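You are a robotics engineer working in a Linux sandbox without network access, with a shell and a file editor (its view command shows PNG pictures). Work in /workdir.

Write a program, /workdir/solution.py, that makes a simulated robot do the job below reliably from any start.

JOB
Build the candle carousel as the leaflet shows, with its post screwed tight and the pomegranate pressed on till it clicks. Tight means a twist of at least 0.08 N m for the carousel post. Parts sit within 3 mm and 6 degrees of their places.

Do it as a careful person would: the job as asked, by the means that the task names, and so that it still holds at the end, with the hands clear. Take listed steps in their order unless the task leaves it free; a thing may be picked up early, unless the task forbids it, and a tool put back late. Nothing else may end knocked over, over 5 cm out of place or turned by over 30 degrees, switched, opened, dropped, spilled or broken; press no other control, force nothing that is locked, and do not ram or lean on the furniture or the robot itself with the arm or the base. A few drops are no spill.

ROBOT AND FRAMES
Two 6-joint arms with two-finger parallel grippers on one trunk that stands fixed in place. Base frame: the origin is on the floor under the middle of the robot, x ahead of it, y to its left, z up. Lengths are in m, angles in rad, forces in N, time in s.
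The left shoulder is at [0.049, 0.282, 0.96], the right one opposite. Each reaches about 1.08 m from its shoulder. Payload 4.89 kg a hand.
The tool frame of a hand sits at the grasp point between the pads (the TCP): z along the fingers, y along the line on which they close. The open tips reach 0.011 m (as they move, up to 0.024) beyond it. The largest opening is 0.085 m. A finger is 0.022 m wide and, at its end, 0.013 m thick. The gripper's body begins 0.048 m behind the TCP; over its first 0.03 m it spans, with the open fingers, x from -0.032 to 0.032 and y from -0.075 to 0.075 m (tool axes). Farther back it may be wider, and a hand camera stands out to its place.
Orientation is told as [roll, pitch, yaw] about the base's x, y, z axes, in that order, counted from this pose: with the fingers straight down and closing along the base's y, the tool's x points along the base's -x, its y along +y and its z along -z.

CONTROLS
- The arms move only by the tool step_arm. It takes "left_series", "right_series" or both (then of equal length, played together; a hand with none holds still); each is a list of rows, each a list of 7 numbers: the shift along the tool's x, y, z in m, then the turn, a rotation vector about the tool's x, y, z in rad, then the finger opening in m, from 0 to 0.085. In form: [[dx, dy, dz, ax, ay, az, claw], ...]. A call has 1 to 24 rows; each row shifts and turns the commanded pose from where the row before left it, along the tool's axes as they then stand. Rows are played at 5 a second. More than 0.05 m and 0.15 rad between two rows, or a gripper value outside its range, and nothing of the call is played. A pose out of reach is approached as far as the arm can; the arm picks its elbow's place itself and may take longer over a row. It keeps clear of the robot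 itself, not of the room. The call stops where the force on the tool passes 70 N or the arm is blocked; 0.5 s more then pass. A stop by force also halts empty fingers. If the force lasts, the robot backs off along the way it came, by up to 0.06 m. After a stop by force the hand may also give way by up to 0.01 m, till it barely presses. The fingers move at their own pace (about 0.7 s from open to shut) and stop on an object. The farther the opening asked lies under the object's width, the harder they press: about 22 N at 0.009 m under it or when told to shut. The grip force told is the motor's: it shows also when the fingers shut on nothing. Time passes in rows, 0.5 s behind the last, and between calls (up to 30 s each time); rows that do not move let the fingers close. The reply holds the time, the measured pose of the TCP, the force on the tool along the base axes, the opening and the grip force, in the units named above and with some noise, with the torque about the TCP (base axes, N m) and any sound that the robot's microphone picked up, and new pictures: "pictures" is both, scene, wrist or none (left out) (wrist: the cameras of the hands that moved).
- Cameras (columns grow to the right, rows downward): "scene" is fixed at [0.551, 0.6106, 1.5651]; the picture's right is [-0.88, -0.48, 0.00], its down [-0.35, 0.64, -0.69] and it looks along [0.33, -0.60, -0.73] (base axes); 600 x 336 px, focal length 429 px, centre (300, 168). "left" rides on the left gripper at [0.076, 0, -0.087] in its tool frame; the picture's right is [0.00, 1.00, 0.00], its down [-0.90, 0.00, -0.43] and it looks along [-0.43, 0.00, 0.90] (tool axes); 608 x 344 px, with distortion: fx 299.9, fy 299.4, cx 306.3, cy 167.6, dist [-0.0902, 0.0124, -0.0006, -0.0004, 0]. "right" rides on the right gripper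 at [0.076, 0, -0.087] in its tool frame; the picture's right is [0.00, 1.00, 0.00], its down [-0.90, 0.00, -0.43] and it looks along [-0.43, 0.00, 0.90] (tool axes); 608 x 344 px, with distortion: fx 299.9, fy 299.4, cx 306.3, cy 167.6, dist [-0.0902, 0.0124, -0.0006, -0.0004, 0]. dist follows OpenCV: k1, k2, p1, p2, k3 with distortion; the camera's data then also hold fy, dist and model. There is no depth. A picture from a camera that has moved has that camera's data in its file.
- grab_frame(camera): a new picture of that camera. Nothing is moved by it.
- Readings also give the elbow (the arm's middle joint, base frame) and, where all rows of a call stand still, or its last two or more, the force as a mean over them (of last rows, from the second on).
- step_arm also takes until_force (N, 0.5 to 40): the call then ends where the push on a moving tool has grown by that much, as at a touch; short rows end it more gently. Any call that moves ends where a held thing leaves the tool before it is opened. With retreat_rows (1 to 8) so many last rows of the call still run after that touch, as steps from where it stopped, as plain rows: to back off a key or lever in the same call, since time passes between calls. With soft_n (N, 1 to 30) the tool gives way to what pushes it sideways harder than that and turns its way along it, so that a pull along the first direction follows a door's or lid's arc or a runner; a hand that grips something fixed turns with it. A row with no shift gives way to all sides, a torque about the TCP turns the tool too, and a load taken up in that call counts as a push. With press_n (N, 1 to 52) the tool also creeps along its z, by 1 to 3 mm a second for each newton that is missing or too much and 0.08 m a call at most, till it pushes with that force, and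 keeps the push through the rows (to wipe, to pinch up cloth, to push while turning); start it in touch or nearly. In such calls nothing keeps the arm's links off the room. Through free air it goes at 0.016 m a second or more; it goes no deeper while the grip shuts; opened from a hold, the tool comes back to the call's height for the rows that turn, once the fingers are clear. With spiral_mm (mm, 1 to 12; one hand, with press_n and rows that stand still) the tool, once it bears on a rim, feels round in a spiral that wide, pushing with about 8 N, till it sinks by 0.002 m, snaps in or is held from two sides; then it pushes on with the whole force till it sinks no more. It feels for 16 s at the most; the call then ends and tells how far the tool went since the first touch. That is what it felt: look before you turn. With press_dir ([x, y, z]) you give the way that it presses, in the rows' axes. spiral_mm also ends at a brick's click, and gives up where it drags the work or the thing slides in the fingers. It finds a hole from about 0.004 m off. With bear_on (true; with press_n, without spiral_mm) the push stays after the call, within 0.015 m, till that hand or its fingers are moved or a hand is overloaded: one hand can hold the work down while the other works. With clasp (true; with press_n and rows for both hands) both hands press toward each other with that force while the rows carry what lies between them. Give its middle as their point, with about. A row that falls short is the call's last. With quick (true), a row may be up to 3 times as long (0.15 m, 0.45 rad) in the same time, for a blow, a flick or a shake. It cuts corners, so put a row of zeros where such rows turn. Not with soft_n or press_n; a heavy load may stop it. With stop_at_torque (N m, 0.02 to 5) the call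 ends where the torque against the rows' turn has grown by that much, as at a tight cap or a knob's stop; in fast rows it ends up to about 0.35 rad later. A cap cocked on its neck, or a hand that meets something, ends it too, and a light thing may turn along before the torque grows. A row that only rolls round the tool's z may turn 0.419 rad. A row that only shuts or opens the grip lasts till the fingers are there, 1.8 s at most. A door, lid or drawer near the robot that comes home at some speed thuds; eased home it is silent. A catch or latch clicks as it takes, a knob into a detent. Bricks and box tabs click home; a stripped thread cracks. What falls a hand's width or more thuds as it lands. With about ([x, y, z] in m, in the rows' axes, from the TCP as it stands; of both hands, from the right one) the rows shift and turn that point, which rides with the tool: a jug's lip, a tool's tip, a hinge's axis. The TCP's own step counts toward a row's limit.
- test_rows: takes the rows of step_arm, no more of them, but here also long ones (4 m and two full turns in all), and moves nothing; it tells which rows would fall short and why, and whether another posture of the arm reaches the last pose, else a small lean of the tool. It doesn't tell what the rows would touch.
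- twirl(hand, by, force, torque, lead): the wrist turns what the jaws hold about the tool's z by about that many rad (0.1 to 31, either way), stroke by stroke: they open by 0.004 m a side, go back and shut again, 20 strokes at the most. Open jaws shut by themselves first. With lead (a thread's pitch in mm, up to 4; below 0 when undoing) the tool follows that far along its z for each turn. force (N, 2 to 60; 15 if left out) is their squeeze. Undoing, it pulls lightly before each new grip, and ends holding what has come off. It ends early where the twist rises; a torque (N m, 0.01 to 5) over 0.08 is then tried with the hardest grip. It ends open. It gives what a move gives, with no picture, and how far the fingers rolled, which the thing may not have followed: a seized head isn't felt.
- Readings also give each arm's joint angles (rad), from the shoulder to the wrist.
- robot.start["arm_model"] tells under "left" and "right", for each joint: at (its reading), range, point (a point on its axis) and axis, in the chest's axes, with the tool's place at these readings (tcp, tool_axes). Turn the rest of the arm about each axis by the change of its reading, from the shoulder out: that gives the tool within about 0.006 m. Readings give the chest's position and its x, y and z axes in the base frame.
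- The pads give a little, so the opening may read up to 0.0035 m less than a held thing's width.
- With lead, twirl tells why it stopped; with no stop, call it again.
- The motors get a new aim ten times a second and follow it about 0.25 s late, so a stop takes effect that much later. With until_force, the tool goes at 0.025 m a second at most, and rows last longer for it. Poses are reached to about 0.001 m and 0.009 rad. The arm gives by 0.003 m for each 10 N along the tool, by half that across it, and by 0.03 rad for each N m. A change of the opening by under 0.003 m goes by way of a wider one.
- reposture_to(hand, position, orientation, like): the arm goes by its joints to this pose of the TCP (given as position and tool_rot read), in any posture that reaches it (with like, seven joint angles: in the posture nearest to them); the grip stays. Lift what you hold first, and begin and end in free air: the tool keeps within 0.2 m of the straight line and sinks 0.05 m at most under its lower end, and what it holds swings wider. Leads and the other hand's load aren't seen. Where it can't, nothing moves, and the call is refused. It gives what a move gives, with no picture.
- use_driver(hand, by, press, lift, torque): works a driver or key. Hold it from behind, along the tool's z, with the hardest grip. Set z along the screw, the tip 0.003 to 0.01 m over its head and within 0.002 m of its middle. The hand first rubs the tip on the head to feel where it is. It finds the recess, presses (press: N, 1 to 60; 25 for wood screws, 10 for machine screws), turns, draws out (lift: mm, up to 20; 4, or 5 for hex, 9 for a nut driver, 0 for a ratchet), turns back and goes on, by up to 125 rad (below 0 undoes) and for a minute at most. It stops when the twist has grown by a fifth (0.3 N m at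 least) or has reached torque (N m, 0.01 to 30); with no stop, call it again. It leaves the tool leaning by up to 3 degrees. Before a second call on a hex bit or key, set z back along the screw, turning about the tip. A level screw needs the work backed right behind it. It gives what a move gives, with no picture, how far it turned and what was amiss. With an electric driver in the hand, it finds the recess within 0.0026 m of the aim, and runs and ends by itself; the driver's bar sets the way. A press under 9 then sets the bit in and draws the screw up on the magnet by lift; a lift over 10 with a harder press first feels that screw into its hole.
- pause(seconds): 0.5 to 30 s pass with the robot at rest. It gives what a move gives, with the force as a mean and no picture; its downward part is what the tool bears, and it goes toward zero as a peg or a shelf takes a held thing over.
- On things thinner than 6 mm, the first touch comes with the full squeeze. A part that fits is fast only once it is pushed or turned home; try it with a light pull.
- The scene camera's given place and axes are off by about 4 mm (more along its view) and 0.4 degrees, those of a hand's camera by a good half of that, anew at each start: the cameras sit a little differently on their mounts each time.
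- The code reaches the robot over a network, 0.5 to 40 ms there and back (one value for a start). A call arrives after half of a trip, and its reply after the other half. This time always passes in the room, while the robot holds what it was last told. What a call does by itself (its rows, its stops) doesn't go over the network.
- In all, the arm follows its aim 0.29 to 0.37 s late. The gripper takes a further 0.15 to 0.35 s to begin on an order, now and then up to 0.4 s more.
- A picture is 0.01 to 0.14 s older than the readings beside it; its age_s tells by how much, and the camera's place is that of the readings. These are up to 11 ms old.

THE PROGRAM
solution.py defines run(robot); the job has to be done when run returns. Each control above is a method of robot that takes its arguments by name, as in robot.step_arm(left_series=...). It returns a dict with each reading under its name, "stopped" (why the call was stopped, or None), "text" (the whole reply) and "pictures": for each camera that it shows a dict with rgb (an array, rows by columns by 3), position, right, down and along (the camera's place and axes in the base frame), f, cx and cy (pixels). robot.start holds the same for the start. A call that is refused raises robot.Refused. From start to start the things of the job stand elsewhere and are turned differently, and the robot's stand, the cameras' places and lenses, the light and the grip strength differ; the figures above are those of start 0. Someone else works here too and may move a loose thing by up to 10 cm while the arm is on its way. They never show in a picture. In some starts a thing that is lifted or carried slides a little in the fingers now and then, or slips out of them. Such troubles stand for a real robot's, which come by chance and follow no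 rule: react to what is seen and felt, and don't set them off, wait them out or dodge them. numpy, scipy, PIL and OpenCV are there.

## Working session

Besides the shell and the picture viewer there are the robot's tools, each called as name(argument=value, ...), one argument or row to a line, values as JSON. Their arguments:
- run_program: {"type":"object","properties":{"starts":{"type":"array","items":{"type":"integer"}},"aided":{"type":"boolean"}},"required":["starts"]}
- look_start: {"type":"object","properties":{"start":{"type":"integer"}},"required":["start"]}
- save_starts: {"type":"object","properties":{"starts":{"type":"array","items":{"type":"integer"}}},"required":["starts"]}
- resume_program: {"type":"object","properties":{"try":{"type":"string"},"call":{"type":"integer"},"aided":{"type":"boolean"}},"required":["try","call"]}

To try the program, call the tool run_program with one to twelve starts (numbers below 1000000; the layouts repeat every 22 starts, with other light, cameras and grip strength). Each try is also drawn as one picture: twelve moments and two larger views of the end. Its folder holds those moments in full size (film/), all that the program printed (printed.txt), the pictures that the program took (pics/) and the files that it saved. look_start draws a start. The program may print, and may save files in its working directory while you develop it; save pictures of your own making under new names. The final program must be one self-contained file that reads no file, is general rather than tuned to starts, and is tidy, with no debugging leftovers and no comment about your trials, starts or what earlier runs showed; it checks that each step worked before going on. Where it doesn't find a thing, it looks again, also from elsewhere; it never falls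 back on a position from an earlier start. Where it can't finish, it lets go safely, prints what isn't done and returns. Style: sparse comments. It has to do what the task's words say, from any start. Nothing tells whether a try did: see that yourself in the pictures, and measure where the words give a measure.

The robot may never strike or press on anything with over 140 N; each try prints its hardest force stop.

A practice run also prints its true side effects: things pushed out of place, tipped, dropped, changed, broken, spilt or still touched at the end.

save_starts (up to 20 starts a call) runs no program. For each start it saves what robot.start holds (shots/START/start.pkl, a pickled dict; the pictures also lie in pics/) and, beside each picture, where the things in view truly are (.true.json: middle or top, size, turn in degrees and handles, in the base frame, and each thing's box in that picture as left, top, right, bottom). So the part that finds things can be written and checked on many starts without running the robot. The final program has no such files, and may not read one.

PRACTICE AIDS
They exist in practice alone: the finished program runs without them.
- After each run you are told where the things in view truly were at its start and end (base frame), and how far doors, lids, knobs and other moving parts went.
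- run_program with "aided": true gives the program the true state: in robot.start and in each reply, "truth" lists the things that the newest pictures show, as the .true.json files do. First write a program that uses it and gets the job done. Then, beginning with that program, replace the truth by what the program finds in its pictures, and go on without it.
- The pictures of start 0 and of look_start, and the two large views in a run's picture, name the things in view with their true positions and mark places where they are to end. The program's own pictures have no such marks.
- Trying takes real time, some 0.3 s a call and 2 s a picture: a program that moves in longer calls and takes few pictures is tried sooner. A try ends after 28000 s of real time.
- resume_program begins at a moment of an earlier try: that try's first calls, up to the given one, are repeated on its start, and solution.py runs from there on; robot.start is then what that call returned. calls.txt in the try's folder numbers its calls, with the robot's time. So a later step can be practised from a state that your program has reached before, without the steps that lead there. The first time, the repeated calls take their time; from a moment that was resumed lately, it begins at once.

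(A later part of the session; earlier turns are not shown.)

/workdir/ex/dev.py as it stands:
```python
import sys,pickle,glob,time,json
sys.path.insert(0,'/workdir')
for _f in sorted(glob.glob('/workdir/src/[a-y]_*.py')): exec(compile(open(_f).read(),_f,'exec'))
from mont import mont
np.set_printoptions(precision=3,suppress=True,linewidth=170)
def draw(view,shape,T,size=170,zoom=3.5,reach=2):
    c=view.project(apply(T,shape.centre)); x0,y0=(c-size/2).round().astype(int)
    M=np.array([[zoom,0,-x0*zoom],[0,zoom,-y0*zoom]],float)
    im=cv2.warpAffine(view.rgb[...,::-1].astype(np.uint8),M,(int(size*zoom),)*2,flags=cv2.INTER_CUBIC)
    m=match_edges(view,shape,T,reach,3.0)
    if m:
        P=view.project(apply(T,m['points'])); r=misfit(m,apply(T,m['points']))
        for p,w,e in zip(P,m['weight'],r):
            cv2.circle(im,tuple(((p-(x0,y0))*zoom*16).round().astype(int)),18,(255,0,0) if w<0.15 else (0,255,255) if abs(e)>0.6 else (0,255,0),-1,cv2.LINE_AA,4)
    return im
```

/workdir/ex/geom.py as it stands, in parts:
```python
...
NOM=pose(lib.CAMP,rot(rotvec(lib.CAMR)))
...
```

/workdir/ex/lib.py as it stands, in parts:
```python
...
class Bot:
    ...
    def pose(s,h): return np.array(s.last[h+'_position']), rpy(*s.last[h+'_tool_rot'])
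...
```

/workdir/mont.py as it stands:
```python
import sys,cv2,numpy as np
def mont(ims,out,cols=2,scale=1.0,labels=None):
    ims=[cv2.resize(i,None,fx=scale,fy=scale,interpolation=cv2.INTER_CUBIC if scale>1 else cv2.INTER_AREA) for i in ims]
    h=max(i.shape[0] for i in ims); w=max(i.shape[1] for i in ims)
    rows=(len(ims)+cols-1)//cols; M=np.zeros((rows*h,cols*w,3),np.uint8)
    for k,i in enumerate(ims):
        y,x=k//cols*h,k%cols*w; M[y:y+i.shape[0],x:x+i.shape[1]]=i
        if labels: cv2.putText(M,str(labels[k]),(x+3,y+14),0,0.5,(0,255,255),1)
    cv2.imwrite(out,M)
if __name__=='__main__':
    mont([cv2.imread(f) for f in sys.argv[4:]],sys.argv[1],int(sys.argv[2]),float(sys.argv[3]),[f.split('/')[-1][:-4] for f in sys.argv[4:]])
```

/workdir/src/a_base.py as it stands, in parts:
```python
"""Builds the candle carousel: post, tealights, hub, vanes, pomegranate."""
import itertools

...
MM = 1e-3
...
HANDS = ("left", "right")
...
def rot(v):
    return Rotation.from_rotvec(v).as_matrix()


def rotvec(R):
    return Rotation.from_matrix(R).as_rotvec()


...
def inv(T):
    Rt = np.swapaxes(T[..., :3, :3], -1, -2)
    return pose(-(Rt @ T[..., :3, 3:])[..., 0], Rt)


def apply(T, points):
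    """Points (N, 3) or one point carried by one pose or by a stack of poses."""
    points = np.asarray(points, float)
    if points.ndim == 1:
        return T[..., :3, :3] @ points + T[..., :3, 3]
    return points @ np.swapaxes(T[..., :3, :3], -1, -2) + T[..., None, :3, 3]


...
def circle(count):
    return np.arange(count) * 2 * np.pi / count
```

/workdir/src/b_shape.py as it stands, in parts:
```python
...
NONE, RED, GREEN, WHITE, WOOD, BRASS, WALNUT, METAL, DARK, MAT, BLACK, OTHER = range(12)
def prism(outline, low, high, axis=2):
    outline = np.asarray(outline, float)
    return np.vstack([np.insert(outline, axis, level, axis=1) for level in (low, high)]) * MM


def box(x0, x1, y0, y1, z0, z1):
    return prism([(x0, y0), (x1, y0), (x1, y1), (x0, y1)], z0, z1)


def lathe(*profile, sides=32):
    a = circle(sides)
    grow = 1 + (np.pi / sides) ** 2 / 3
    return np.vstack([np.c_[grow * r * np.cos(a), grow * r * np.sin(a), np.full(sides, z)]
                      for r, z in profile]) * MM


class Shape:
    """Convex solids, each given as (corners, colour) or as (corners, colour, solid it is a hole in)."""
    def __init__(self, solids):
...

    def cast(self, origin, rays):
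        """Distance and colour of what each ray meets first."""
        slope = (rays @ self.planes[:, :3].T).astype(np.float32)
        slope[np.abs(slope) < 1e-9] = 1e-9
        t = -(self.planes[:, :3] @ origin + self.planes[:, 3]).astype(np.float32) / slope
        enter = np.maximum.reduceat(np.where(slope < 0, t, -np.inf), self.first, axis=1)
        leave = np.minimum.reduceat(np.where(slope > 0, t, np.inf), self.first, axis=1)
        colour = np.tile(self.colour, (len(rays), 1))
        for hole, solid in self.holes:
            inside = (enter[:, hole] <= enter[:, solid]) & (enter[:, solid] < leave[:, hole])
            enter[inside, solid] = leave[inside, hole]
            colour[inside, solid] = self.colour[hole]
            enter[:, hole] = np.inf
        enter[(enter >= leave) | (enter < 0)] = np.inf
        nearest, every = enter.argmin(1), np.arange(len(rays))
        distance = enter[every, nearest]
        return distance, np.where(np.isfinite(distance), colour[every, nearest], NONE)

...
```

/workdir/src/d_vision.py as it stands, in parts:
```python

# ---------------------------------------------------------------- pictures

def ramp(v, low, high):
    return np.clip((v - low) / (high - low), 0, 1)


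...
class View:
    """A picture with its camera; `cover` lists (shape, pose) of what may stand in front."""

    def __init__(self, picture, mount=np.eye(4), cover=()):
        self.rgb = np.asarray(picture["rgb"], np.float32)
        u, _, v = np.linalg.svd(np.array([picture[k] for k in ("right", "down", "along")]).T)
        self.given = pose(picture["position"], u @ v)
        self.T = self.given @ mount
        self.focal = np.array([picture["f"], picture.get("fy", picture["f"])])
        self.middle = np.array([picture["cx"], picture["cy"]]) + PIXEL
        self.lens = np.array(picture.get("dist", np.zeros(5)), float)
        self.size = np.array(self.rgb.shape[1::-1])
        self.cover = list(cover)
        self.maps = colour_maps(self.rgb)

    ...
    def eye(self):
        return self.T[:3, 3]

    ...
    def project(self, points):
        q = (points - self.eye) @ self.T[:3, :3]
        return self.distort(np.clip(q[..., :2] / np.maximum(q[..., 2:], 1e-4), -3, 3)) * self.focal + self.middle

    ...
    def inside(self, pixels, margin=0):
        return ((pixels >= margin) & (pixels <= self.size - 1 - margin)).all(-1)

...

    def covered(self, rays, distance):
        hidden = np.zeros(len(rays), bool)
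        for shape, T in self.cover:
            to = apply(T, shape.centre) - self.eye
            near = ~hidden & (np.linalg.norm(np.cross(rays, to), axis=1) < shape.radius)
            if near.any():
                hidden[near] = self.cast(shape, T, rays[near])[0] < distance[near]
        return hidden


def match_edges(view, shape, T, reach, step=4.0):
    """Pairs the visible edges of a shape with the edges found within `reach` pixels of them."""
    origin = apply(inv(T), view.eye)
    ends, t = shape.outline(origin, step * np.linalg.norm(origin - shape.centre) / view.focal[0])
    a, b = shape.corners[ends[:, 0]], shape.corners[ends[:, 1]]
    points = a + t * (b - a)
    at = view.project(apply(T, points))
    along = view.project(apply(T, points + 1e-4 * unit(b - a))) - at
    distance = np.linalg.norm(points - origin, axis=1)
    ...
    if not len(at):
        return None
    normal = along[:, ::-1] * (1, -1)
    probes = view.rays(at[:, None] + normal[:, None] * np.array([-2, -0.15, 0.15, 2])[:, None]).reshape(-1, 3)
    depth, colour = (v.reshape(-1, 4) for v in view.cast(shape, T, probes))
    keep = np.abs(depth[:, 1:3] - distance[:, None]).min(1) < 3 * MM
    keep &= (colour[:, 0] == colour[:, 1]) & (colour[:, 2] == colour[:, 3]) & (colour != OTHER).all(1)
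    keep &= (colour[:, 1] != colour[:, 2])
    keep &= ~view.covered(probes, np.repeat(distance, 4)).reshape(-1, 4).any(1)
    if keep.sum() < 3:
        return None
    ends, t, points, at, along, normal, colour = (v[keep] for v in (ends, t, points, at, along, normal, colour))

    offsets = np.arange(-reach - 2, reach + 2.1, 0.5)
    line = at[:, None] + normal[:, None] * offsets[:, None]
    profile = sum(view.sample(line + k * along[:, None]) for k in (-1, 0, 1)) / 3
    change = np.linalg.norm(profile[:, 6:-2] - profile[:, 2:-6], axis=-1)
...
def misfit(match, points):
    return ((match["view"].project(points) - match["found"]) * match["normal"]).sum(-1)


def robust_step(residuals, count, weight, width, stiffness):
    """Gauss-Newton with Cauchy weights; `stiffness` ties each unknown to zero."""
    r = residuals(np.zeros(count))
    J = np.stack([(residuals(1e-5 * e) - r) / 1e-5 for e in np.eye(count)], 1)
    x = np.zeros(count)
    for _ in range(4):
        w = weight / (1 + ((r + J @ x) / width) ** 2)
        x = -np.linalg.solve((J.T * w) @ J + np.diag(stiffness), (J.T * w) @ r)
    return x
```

View /workdir/v.png

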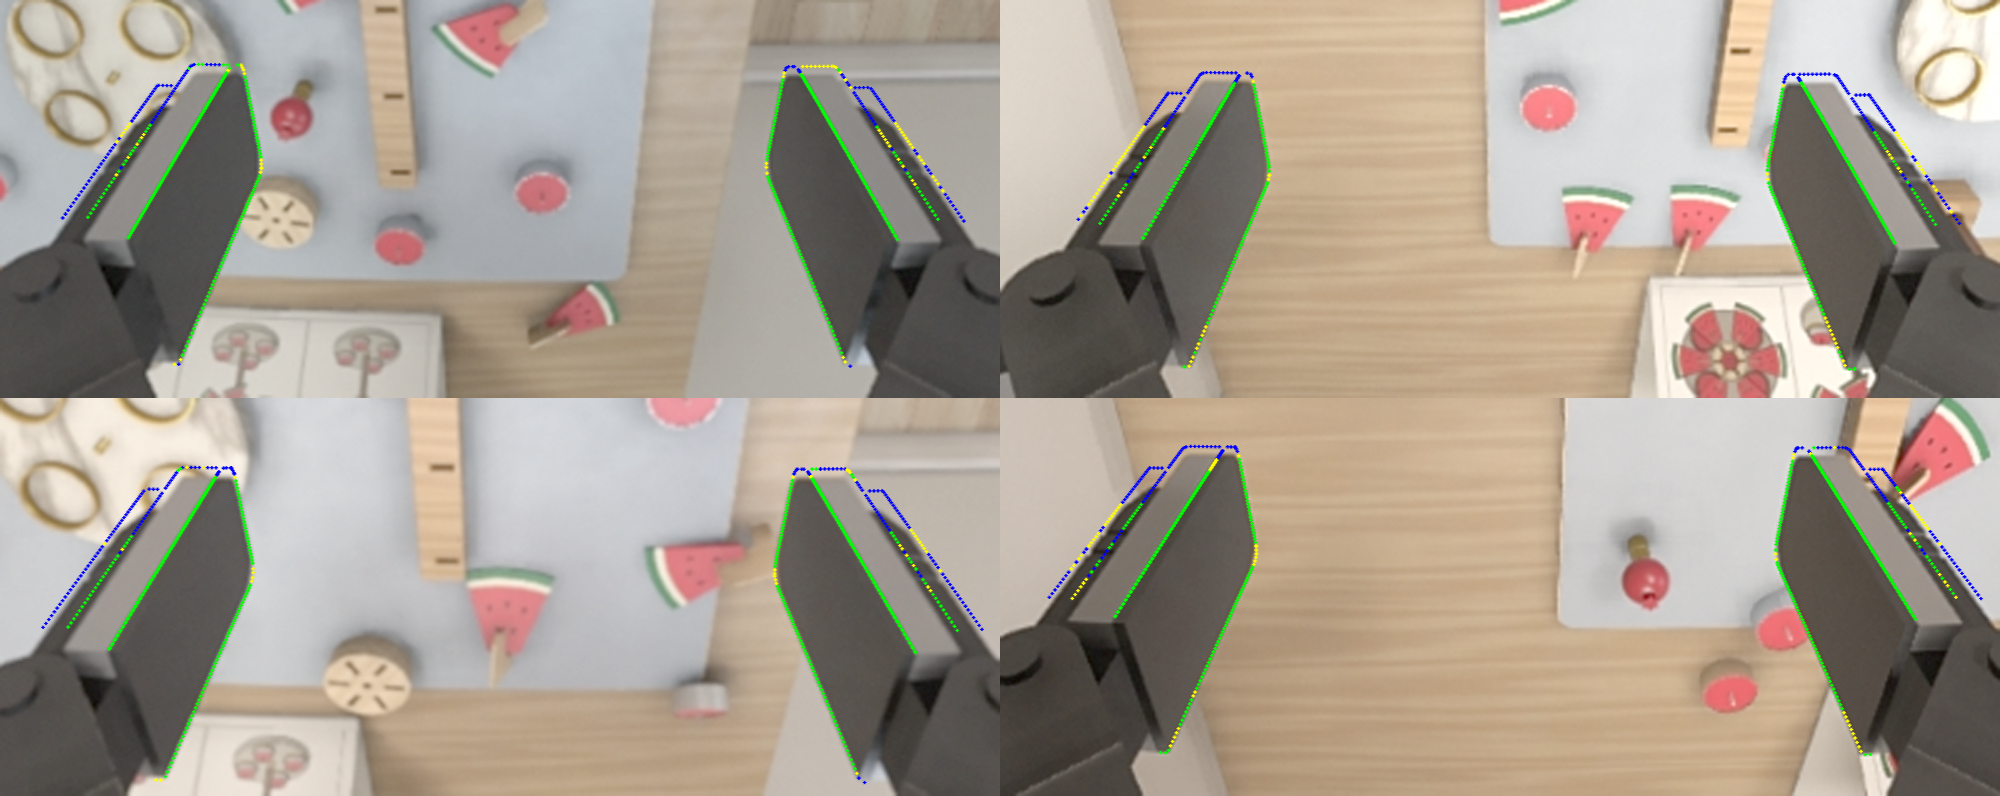

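```bash
cd /workdir; cat > ex/g4.py <<'E'
exec(open('/workdir/ex/geom.py').read())
def pad_solids(p):
    w,tip,hx,sil,th,ln,c,fx,ft,fz,c2=p; h=w/2; out=[]
    for s in (1,-1):
        F=np.diag([1,s,1]); a=np.linspace(0,np.pi/2,4)
        def o(c): return [(-hx,tip-ln),(hx,tip-ln)]+[(k*(hx-c+c*np.cos(t)),tip-c+c*np.sin(t)) for t in a for k in (1,-1)]
        out+=[(prism(o(c),h,h+sil,1)@F,BLACK),(prism(o(c2),h+sil,h+sil+th,1)@F,METAL),(box(-fx,fx,h+sil+th,h+ft,tip-ln,tip-fz)@F,BLACK),(box(-14,14,h+1,h+33,tip-60,tip-ln-0.5)@F,OTHER)]
    return out
V=[View(pickle.load(open(f'shots/{s}/start.pkl','rb'))['pictures'][c]) for s in range(24) for c in ('left','right')]
for v in V: v.T=NOM.copy()
p=np.array([85.2,11,11,1.15,5.3,37.5,4,7,13,7,4])
free=[3,4,6,7,9,10]
T=pickle.load(open('ex/padT.pkl','rb'))
D=lambda x:NOM@pose(x[:3],rot(x[3:]))@inv(NOM)
for it,reach in enumerate((4,4,3,2,2,2,2,2)):
    sh=Shape(pad_solids(p)); C=[sh.corners]
    for f in free: q=p.copy(); q[f]+=0.01; C.append(np.vstack([s[0] for s in pad_solids(q)]))
    H=np.eye(len(free))*10; g=np.zeros(len(free)); keep=[]; med=[]
    for i,v in enumerate(V):
        m=match_edges(v,sh,T[i],reach,3); pts=lambda c:c[m['ends'][:,0]]*(1-m['t'])+c[m['ends'][:,1]]*m['t']
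        r=misfit(m,apply(T[i],m['points'])); w=m['weight']/(1+(r/(reach/4))**2); med.append(np.median(abs(r)))
        A=np.stack([(misfit(m,apply(T[i]@D(1e-5*e),m['points']))-r)/1e-5 for e in np.eye(6)],1)
        B=np.stack([(misfit(m,apply(T[i],pts(c)))-r)/0.01 for c in C[1:]],1)
        AA=np.linalg.inv((A.T*w)@A+np.eye(6)*1e3); AB=(A.T*w)@B; Ar=(A.T*w)@r
        H+=(B.T*w)@B-AB.T@AA@AB; g+=(B.T*w)@r-AB.T@AA@Ar; keep.append((AA,AB,Ar))
    d=-np.linalg.solve(H,g); p[free]+=d
    T=[t@D(-AA@(Ar+AB@d)) for t,(AA,AB,Ar) in zip(T,keep)]
    E_=np.array([np.r_[(inv(NOM)@inv(t)@NOM)[:3,3],rotvec((inv(NOM)@inv(t)@NOM)[:3,:3])] for t in T])*1000
    print(p,np.median(med).round(3),E_.mean(0),E_.std(0))
print(np.sqrt(np.diag(AA))*0.2*1000)
ims=[]
for i in (0,1,10,21):
    v=V[i]; m=match_edges(v,sh,T[i],2,2); P=v.project(apply(T[i],m['points'])); r=misfit(m,apply(T[i],m['points']))
    im=cv2.resize((255*(v.rgb[185:344,100:500,::-1]/255)**0.6).astype(np.uint8),None,fx=2.5,fy=2.5,interpolation=cv2.INTER_CUBIC)
    for q,w,e in zip(P,m['weight'],r): cv2.circle(im,tuple((((q-(100,185)+0.5)*2.5-0.5)*16).round().astype(int)),18,(255,0,0) if w<0.15 else (0,255,255) if abs(e)>0.4 else (0,255,0),-1,cv2.LINE_AA,4)
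    ims.append(im)
mont(ims,'v.png',2)
pickle.dump((T,p),open('ex/padT2.pkl','wb'))
print(E_[10:12]); print(pickle.load(open('ex/mounts.pkl','rb')))
E
python3 ex/g4.py
```

```text
[85.2   11.    11.     1.385  5.116 37.5    4.968  7.272 13.     7.383  4.964] 0.251 [-0.032  0.86   0.201  4.516 -0.446  0.104] [1.136 1.256 3.06  2.63  2.413 2.777]
[85.2   11.    11.     1.402  5.111 37.5    5.074  7.303 13.     7.499  5.147] 0.089 [-0.04   0.755  0.194  3.485 -0.394  0.055] [1.145 1.26  3.056 2.624 2.448 2.784]
[85.2   11.    11.     1.402  5.11  37.5    5.079  7.318 13.     7.488  5.184] 0.082 [-0.042  0.713  0.214  3.094 -0.38   0.051] [1.149 1.248 3.057 2.511 2.451 2.828]
[85.2   11.    11.     1.402  5.11  37.5    5.075  7.337 13.     7.441  5.197] 0.078 [-0.04   0.663  0.238  2.639 -0.402  0.052] [1.147 1.244 3.057 2.478 2.458 2.847]
[85.2   11.    11.     1.402  5.11  37.5    5.077  7.341 13.     7.398  5.206] 0.075 [-0.042  0.651  0.241  2.528 -0.392  0.037] [1.146 1.245 3.057 2.499 2.468 2.826]
[85.2   11.    11.     1.402  5.109 37.5    5.072  7.341 13.     7.368  5.202] 0.074 [-0.042  0.649  0.243  2.508 -0.389  0.035] [1.149 1.245 3.056 2.523 2.481 2.832]
[85.2   11.    11.     1.402  5.109 37.5    5.074  7.342 13.     7.343  5.207] 0.071 [-0.039  0.65   0.243  2.517 -0.407  0.058] [1.15  1.246 3.059 2.514 2.48  2.825]
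[85.2   11.    11.     1.402  5.109 37.5    5.074  7.342 13.     7.325  5.211] 0.073 [-0.038  0.652  0.243  2.534 -0.412  0.067] [1.148 1.246 3.058 2.51  2.49  2.832]
[0.072 0.087 0.041 0.818 0.517 0.328]
[[ 0.873  0.333  4.5    3.976 -4.655 -0.507]
 [-0.339 -1.041  0.219  1.019  0.15   0.687]]
{'006_start27': array([[[ 1.   ,  0.001,  0.001, -0.001],
        [-0.001,  1.   , -0.002,  0.003],
        [-0.001,  0.002,  1.   , -0.002],
        [ 0.   ,  0.   ,  0.   ,  1.   ]],

       [[ 1.   , -0.005, -0.003,  0.   ],
        [ 0.005,  1.   , -0.003,  0.003],
        [ 0.003,  0.003,  1.   , -0.008],
        [ 0.   ,  0.   ,  0.   ,  1.   ]]]), '006_start5': array([[[ 1.   , -0.001, -0.006,  0.001],
        [ 0.001,  1.   , -0.003,  0.   ],
        [ 0.006,  0.003,  1.   ,  0.001],
        [ 0.   ,  0.   ,  0.   ,  1.   ]],

       [[ 1.   , -0.004, -0.002,  0.001],
        [ 0.004,  1.   ,  0.006, -0.003],
        [ 0.002, -0.006,  1.   , -0.003],
        [ 0.   ,  0.   ,  0.   ,  1.   ]]]), '006_start1': array([[[ 1.   ,  0.001, -0.001,  0.001],
        [-0.001,  1.   ,  0.001,  0.002],
        [ 0.001, -0.001,  1.   , -0.002],
        [ 0.   ,  0.   ,  0.   ,  1.   ]],

       [[ 1.   , -0.002,  0.001,  0.002],
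        [ 0.002,  1.   , -0.002,  0.002],
        [-0.001,  0.002,  1.   , -0.01 ],
        [ 0.   ,  0.   ,  0.   ,  1.   ]]])}
```

View /workdir/v.png

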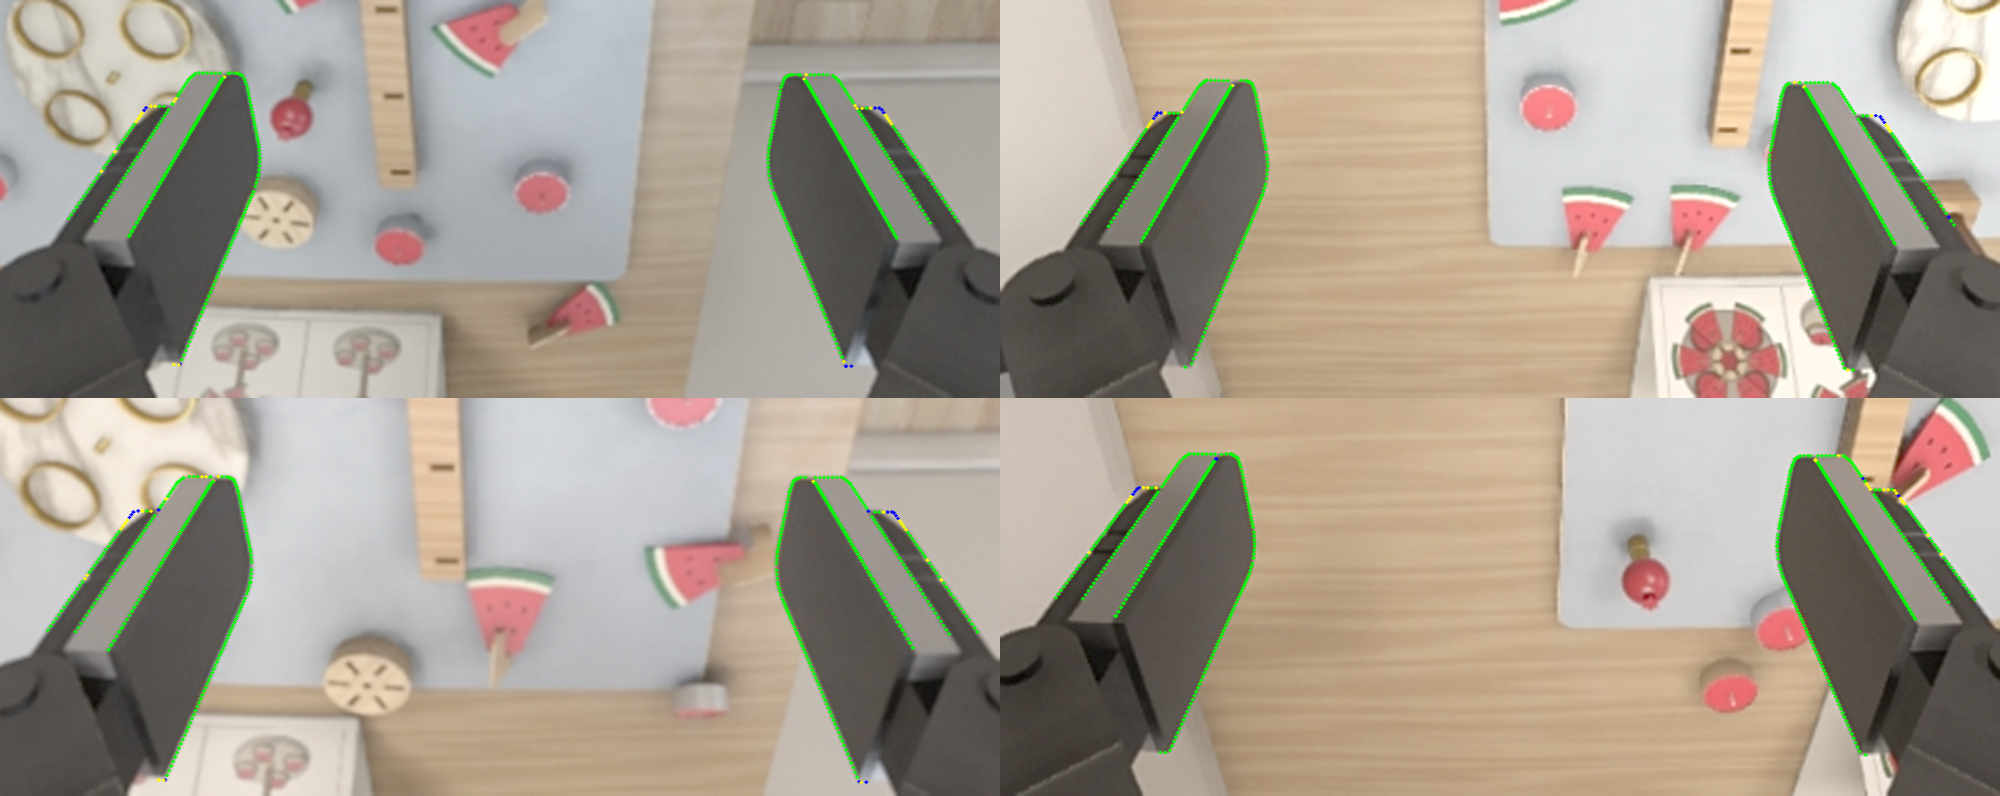

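```bash
cd /workdir; python3 - <<'E'
s=open('ex/g4.py').read()
s=s.replace("free=[3,4,6,7,9,10]","free=[1,2,3,4,6,7,9,10,11]").replace("ft,fz,c2=p","ft,fz,c2,toe=p").replace("p=np.array([85.2,11,11,1.15,5.3,37.5,4,7,13,7,4])","p=np.array([85.2,11,11,1.4,5.1,37.5,5.1,7.3,13,7.3,5.2,0])").replace("padT.pkl','rb'))","padT2.pkl','rb'))[0]").replace("open('ex/padT2.pkl','wb')","open('ex/padT3.pkl','wb')")
s=s.replace("F=np.diag([1,s,1]);","F=np.diag([1.,s,1]); F[2,1]=s*toe*0.01;")
s=s.replace("AA=np.linalg.inv((A.T*w)@A+np.eye(6)*1e3); AB=(A.T*w)@B; Ar=(A.T*w)@r","K=np.diag(0.04/np.array([1.2,1.2,3,2.5,2.5,2.5])**2*1e6); t=inv(NOM)@T[i]@NOM; AA=np.linalg.inv((A.T*w)@A+K); AB=(A.T*w)@B; Ar=(A.T*w)@r+K@np.r_[t[:3,3],rotvec(t[:3,:3])]").replace("H=np.eye(len(free))*10","H=np.eye(len(free))*0.1").replace("(4,4,3,2,2,2,2,2)","(2,2,2,2,2)")
open('ex/g5.py','w').write(s.split("ims=[]")[0]+"pickle.dump((T,p),open('ex/padT3.pkl','wb'))\n")
E
python3 ex/g5.py
```

```text
[85.2   11.678 10.873  1.562  5.125 37.5    4.732  7.438 13.     7.354  4.77   0.105] 0.076 [-0.045  0.377  0.771  3.478 -0.369  0.038] [1.161 1.236 3.052 2.23  2.354 2.775]
[85.2   11.882 10.847  1.596  5.129 37.5    4.661  7.466 13.     7.363  4.679  0.135] 0.069 [-0.046  0.308  0.928  3.782 -0.361  0.026] [1.163 1.23  3.056 2.153 2.344 2.779]
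[85.2   11.944 10.838  1.608  5.131 37.5    4.639  7.476 13.     7.36   4.651  0.146] 0.07 [-0.044  0.286  0.974  3.887 -0.372  0.049] [1.166 1.23  3.055 2.173 2.338 2.787]
[85.2   11.974 10.835  1.611  5.131 37.5    4.634  7.478 13.     7.357  4.638  0.153] 0.069 [-0.044  0.281  0.996  3.962 -0.371  0.047] [1.166 1.228 3.057 2.147 2.336 2.789]
[85.2   11.983 10.837  1.609  5.131 37.5    4.64   7.476 13.     7.349  4.647  0.151] 0.069 [-0.044  0.279  1.005  3.968 -0.372  0.044] [1.165 1.229 3.056 2.168 2.344 2.782]
[0.072 0.085 0.039 0.792 0.519 0.313]
```

```bash
cd /workdir; python3 - <<'E'
s=open('src/b_shape.py').read()
s=s.replace('''    def cast(self, origin, rays):''','''    def distance(self, points):
        """A lower bound of each point's distance from the shape, negative inside."""
        heights = points.astype(np.float32) @ self.planes[:, :3].T + self.planes[:, 3]
        each = np.maximum.reduceat(heights, self.first, axis=-1)
        for hole, solid in self.holes:
            each[..., solid] = np.maximum(each[..., solid], -each[..., hole])
            each[..., hole] = np.inf
        return each.min(-1)

    def surface(self, spacing):
        """Points, normals and colours spread over the outer faces and along their edges."""
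        found = []
        for solid, (corners, colour, *_) in enumerate(self.solids):
            hull = ConvexHull(corners)
            for (a, b, c), plane in zip(corners[hull.simplices], hull.equations):
                n, m = (int(np.linalg.norm(e - a) / spacing * 2) + 2 for e in (b, c))
                u, v = (w.reshape(-1, 1) for w in np.meshgrid(np.linspace(0, 1, n), np.linspace(0, 1, max(n, m))))
                points = a + u * (b - a) + v * (1 - u) * (c - a)
                found.append(np.c_[points, np.tile([*plane[:3], colour, solid], (len(points), 1))])
        found = np.vstack(found)
        found = found[np.unique((found[:, :3] / spacing).round(), axis=0, return_index=True)[1]]
        return found

    def cast(self, origin, rays):''') if False else s
s=s.replace('''    def cast(self, origin, rays):''','''    def distance(self, points):
        """A lower bound of each point's distance from the shape, negative inside."""
        each = np.maximum.reduceat(points @ self.planes[:, :3].T + self.planes[:, 3], self.first, axis=-1)
        for hole, solid in self.holes:
            each[..., solid] = np.maximum(each[..., solid], -each[..., hole])
            each[..., hole] = np.inf
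        return each.min(-1)

    def cloud(self, spacing):
        """Points on the shape, about `spacing` apart, corners and edges first."""
        a, b = self.corners[self.ends.T]
        steps = np.ceil(2 * np.linalg.norm(b - a, axis=1) / spacing).astype(int)
        points = [self.corners] + [np.linspace(p, q, n + 1) for p, q, n in zip(a, b, steps)]
        for corners, *_ in self.solids:
            for p, q, r in corners[ConvexHull(corners).simplices]:
                steps = int(max(np.linalg.norm(q - p), np.linalg.norm(r - p)) * 2 / spacing) + 2
                points.append(np.linspace(p, np.linspace(q, r, steps), steps).reshape(-1, 3))
        points = np.vstack(points)
        points = points[np.unique(np.floor(points / spacing), axis=0, return_index=True)[1]]
        return points[np.abs(self.distance(points)) < 0.3 * MM]

    def cast(self, origin, rays):''')
open('src/b_shape.py','w').write(s)
E
cat > src/c_parts.py <<'E'
# ---------------------------------------------------------------- the robot's hand and the parts

PIXEL = np.array([-0.5, -0.5])
OPEN = 0.085
CAMERA = pose((0.076, 0, -0.087), rot(-0.445 * Y) @ rot(np.pi / 2 * Z))


def fingertip(width):
    """How far the tips reach beyond the TCP."""
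    return np.sqrt(0.0572 ** 2 - (width / 2 - 0.0054) ** 2) - 0.0325


@functools.lru_cache(None)
def gripper(millimetres):
    h, tip = millimetres / 2, fingertip(millimetres * MM) / MM
    pad = [(-11, tip - 37.5), (11, tip - 37.5)] + [
        (s * (5.9 + 5.1 * np.cos(a)), tip - 5.1 + 5.1 * np.sin(a)) for a in circle(12)[:4] for s in (1, -1)]
    finger = [(h + 6.5, tip - 37.5), (h + 13, tip - 37.5), (h + 13, tip - 11), (h + 10.5, tip - 7.3), (h + 6.5, tip - 7.3)]
    knuckle = [(h + 1, tip - 38), (h + 12, tip - 37), (h + 33, tip - 46), (h + 33, tip - 57), (h + 1, tip - 52)]
    outer, level = 62 + 0.1 * millimetres, -60 - 0.25 * millimetres
    links = [(h + 1, tip - 52), (h + 33, tip - 50), (outer, level), (outer, level - 12), (40, -96), (6, -85), (6, -70)]
    side = [(prism(pad, h, h + 1.4, 1), BLACK), (prism(pad, h + 1.4, h + 6.5, 1), METAL),
            (prism(finger, -7.3, 7.3, 0), BLACK), (prism(knuckle, -14, 14, 0), OTHER), (prism(links, -20, 20, 0), OTHER)]
    return Shape(side + [(corners * (1, -1, 1), colour) for corners, colour in side] + [
        (lathe((34, -62), (43, -80), (43, -200), sides=10), OTHER),
        (apply(CAMERA, box(-20, 20, -20, 20, -38, 3)), OTHER), (box(30, 100, -10, 10, -150, -110), OTHER)])


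def blade(radius, inset):
    a = np.linspace(-1, 1, 9) * np.radians(18)
    outline = [(31.3 + inset, s * (10.2 - inset)) for s in (1, -1)] + list(
        zip(radius * np.cos(a), (radius - 3 * inset) * np.sin(a)))
    return apply(BLADE, prism(outline, inset - 1, 1 - inset))


BLADE = pose((0, 0, 3.9 * MM), rot(np.radians(25) * X))
VANE = Shape([(prism([(12, 0), (50, 0), (50, 16), (46, 20), (16, 20), (12, 16)], -1.4, 1.4, 1), WOOD),
              (box(12, 24, -1.4, 1.4, -13, 0.01), WOOD),
              (blade(79, 0), RED), (blade(83.7, 0.01), WHITE), (blade(90.1, 0.02), GREEN)])
HUB = Shape([(lathe((28, 0), (28, 18)), WOOD), (lathe((2.8, -0.01), (2.8, 18.01), sides=10), DARK, 0)]
            + [(box(11.7, 24.4, -1.8, 1.8, 4, 18.01) @ rot(a * Z).T, DARK, 0) for a in circle(6)])
POST = Shape([(lathe((7.9, 1), (7.9, 124), sides=20), WALNUT), (lathe((8, 0), (8, 14), sides=20), BRASS),
              (lathe((8, 121), (8, 125), sides=20), BRASS), (lathe((2.4, 124), (2.4, 152), (0.5, 156), sides=10), METAL)])
TEALIGHT = Shape([(lathe((19, 0), (19, 16)), METAL), (lathe((18.25, 15), (18.25, 16.05)), RED)])
BALL = np.linspace(-1.35, 1.35, 10)
FINIAL = Shape([(lathe(*zip(13.8 * np.cos(BALL), 33.7 + 12.7 * np.sin(BALL)), sides=20), RED),
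                (lathe((6.3, 0), (6.3, 9), (4.5, 23), sides=16), BRASS), (lathe((3, 44), (4.5, 52), sides=8), RED)])
RINGS = 52 * MM * np.c_[np.cos(circle(4) + np.pi / 4), np.sin(circle(4) + np.pi / 4), np.zeros(4)]
FOOT = Shape([(lathe((77, -18), (77, 0), sides=48), WHITE), (lathe((2.8, -1), (2.8, 11), sides=10), BRASS)]
             + [(lathe((23.5, -1), (23.5, 5), sides=24) + c, BRASS) for c in RINGS]
             + [(lathe((20.3, -2), (20.3, 5.01), sides=24) + c, BRASS, 2 + k) for k, c in enumerate(RINGS)])
FIXTURES = [(box(-120, 40, s * 184 - 12, s * 184 + 12, -1, 20), WOOD) for s in (1, -1)] + [
    (box(93, 127, -17, 17, -1, 24), WOOD)]
BOARD = Shape([(box(-155, 155, -350, 350, -9, 0), MAT)] + FIXTURES)
LEAFLET = Shape([(prism([(0, 0), (193, 0), (120, 265)], -210, 210, 1), WHITE)])

E
sed -i 's/^import itertools/import functools\nimport itertools/' src/a_base.py
python3 - <<'E'
s=open('/workdir/src/d_vision.py').read()
s=s[:s.index('def robust_step')]
s+='''def nudge(T, centre, step):
    """T shifted by step[:3] and turned by step[3:] about `centre`, all in outer axes."""
    R = rot(step[..., 3:])
    return pose(centre + step[..., :3] - R @ centre, R) @ T


def spread(shift, tilt, axes=np.eye(3)):
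    """Covariance of a pose from its standard deviations along and about some axes."""
    R = np.kron(np.eye(2), axes)
    return R @ np.diag(np.r_[np.ones(3) * shift, np.ones(3) * tilt] ** 2) @ R.T


def fit(shape, T, views, cover, doubt, reaches=(6, 4, 2.5, 2, 2), anchor=None):
    """Lays a shape's edges on those in the pictures.

    Gives the pose, its covariance, and the share and the number of the edge points that were found."""
    anchor = T if anchor is None else anchor
    prior = np.linalg.inv(doubt)
    for reach in reaches:
        matches = [m for m in (match_edges(view, shape, T, reach, cover) for view in views) if m]
        if not matches:
            return T, doubt, 0.0, 0
        centre = apply(T, shape.centre)
        r, J = [], []
        for m in matches:
            points = apply(T, m["points"])
            r.append(misfit(m, points))
            slope = np.stack([misfit(m, points + 1e-5 * e) - r[-1] for e in (X, Y, Z)], 1) / 1e-5
            J.append(np.c_[slope, np.cross(points - centre, slope)])
        r, J, weight = np.concatenate(r), np.vstack(J), np.concatenate([m["weight"] for m in matches])
        off = np.r_[centre - apply(anchor, shape.centre), rotvec(T[:3, :3] @ anchor[:3, :3].T)]
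        step = np.zeros(6)
        for _ in range(5):
            w = weight / (1 + ((r + J @ step) / (reach / 4)) ** 2) / EDGE_NOISE ** 2
            known = (J.T * w) @ J + prior
            step = -np.linalg.solve(known, (J.T * w) @ r + prior @ off)
        T = nudge(T, centre, step)
    found = ramp(weight, 0.08, 0.3) * ramp(np.abs(r + J @ step), 1.2, 0.5)
    return T, np.linalg.inv(known), found.sum() / (len(found) + 2), found.sum()

'''
s=s.replace("def match_edges(view, shape, T, reach, step=4.0):","def match_edges(view, shape, T, reach, cover=(), step=4.0):")
s=s.replace("view.covered(probes, np.repeat(distance, 4))","view.covered(probes, np.repeat(distance, 4), cover)")
s=s.replace("def covered(self, rays, distance):","def covered(self, rays, distance, cover=()):").replace("for shape, T in self.cover:","for shape, T in [*self.cover, *cover]:")
s=s.replace("# ---------------------------------------------------------------- pictures\n","# ---------------------------------------------------------------- pictures\n\nEDGE_NOISE = 0.5\n\n")
old=s[s.index("    def __init__(self, picture"):s.index("        self.focal =")]
s=s.replace(old,'''    def __init__(self, picture, T, cover=()):
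        self.rgb = np.asarray(picture["rgb"], np.float32)
        self.T = T
''')
open('/workdir/src/d_vision.py','w').write(s)
E
cat > ex/dev.py <<'E'
import sys,pickle,glob,time,json,os
os.environ.setdefault('OPENBLAS_NUM_THREADS','1')
sys.path.insert(0,'/workdir')
for _f in sorted(glob.glob('/workdir/src/[a-y]_*.py')): exec(compile(open(_f).read(),_f,'exec'))
from mont import mont
np.set_printoptions(precision=3,suppress=True,linewidth=170)
def given(pic):
    u,_,v=np.linalg.svd(np.array([pic[k] for k in ("right","down","along")]).T); return pose(pic["position"],u@v)
def toolpose(read,h): return pose(read[h+'_position'],Rotation.from_euler('xyz',read[h+'_tool_rot']).as_matrix()@np.diag([-1.,1,-1]))
def dots(im,view,shape,T,zoom=1,org=(0,0),cover=(),reach=2,size=16,step=3.0):
    m=match_edges(view,shape,T,reach,cover,step)
    if m:
        P=view.project(apply(T,m['points'])); r=misfit(m,apply(T,m['points']))
        for p,w,e in zip(P,m['weight'],r):
            cv2.circle(im,tuple((((p-org+0.5)*zoom-0.5)*16).round().astype(int)),size,(255,0,0) if w<0.15 else (0,255,255) if abs(e)>0.6 else (0,255,0),-1,cv2.LINE_AA,4)
def full(view,zoom=1): return cv2.resize(view.rgb[...,::-1].astype(np.uint8),None,fx=zoom,fy=zoom,interpolation=cv2.INTER_CUBIC)
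def draw(view,shape,T,size=170,zoom=3,cover=(),reach=2):
    c=view.project(apply(T,shape.centre)); org=(c-size/2).round()
    im=cv2.resize(cv2.getRectSubPix(view.rgb[...,::-1].astype(np.uint8),(size,size),tuple(org+(size-1)/2)),None,fx=zoom,fy=zoom,interpolation=cv2.INTER_CUBIC)
    dots(im,view,shape,T,zoom,org,cover,reach); return im
def wire(im,view,shape,T,zoom=1,col=(0,255,0)):
    o=apply(inv(T),view.eye); e,t=shape.outline(o,0.003); a,b=shape.corners[e.T]; P=apply(T,a+t*(b-a))
    P=P[((P-view.eye)@view.T[:3,2])>0.01]
    for p in view.project(P):
        if abs(p).max()<2000: cv2.circle(im,tuple(((p+0.5)*zoom).astype(int)),1,col,-1)
def padmount(pics):
    V=[View(p,CAMERA) for p in pics]
    T,c,q,n=fit(gripper(85.2),np.eye(4),V,(),spread(0.003,0.003),(14,10,6,3,2,2))
    return inv(T)@CAMERA,q
def load(run):
    L=pickle.load(open(f'/workdir/runs/{run}/log.pkl','rb')); return L
E
cat > ex/t.py <<'E'
exec(open('/workdir/ex/dev.py').read())
L=load('009_start27')
M={h:padmount([l['pic'] for l in L if l['cam']==h and l['read'][h+'_gripper_width']>0.084][:3]) for h in HANDS}
for h in HANDS: E=inv(CAMERA)@M[h][0]; print(M[h][1],E[:3,3]*1000,rotvec(E[:3,:3])*1000)
ims=[]; B=pose((0.785,0.03,0.739))
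for i in (0,3,6,9,10,14):
    l=L[i]; h=l['cam']; v=View(l['pic'],toolpose(l['read'],h)@M[h][0]); im=full(v,1.6)
    for k in HANDS: wire(im,v,gripper(round(l['read'][k+'_gripper_width']*1000)),toolpose(l['read'],k),1.6)
    wire(im,v,BOARD,B,1.6,(255,0,0)); wire(im,v,LEAFLET,pose((1.076-0.0965,-0.07,0.73)),1.6,(0,0,255)); wire(im,v,FOOT,pose((0.73,0.03,0.757),rot(-0.05*Z)),1.6,(255,0,255))
    ims.append(im)
mont(ims,'v.png',2)
E
python3 ex/t.py
```

```text
0.9816296440669088 [-0.914  3.053  1.889] [ 3.81   0.587 -0.588]
0.9706008410145763 [ 0.355  2.791 -5.532] [ 4.177 -2.316  5.195]
```

View /workdir/v.png

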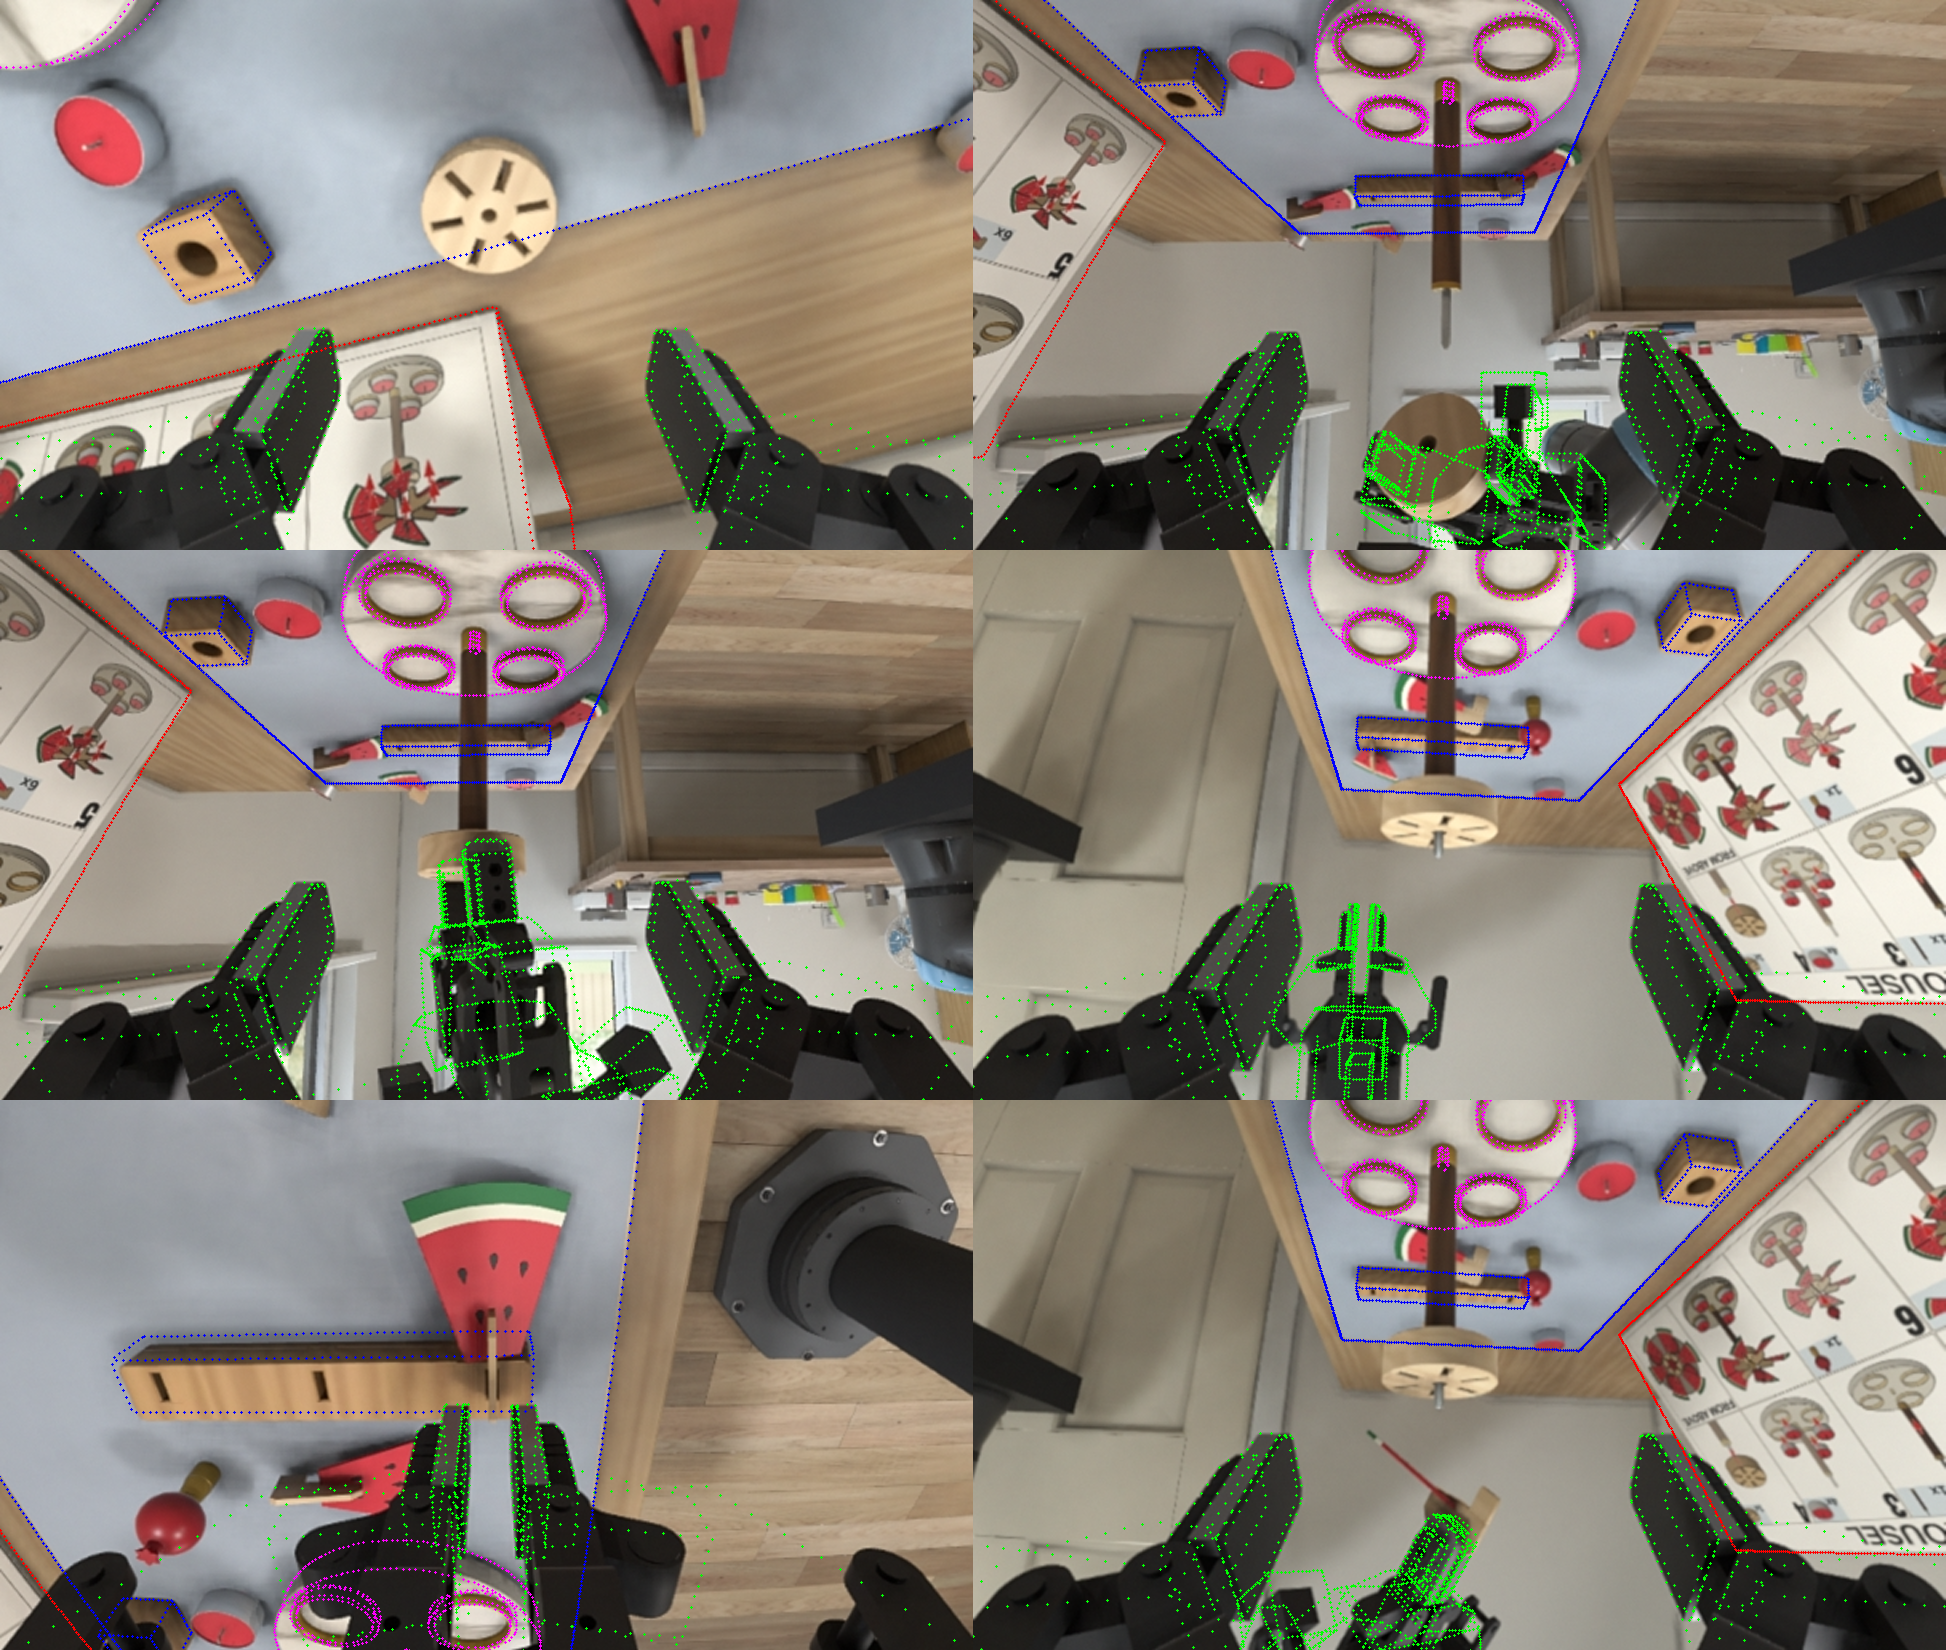

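```bash
cd /workdir; cat > ex/t.py <<'E'
exec(open('/workdir/ex/dev.py').read())
L=load('009_start27'); L2=load('011_start27')
M={h:padmount([l['pic'] for l in L if l['cam']==h and l['read'][h+'_gripper_width']>0.084][:3]) for h in HANDS}
ims=[]
for l,box_ in ((L[6],(200,190)),(L[9],(140,200)),(L[16],(190,200)),(L[13],(190,200))):
    h=l['cam']; v=View(l['pic'],toolpose(l['read'],h)@M[h][0]); v.rgb=255*(v.rgb/255)**0.6; im=full(v,4)
    k=HANDS[h=='left']; T=toolpose(l['read'],k)
    wire(im,v,gripper(round(l['read'][k+'_gripper_width']*1000)),T,4)
    ims.append(im[box_[1]*4:,box_[0]*4:box_[0]*4+950])
mont(ims,'v.png',2)
E
python3 ex/t.py
```

```text
(no output)
```

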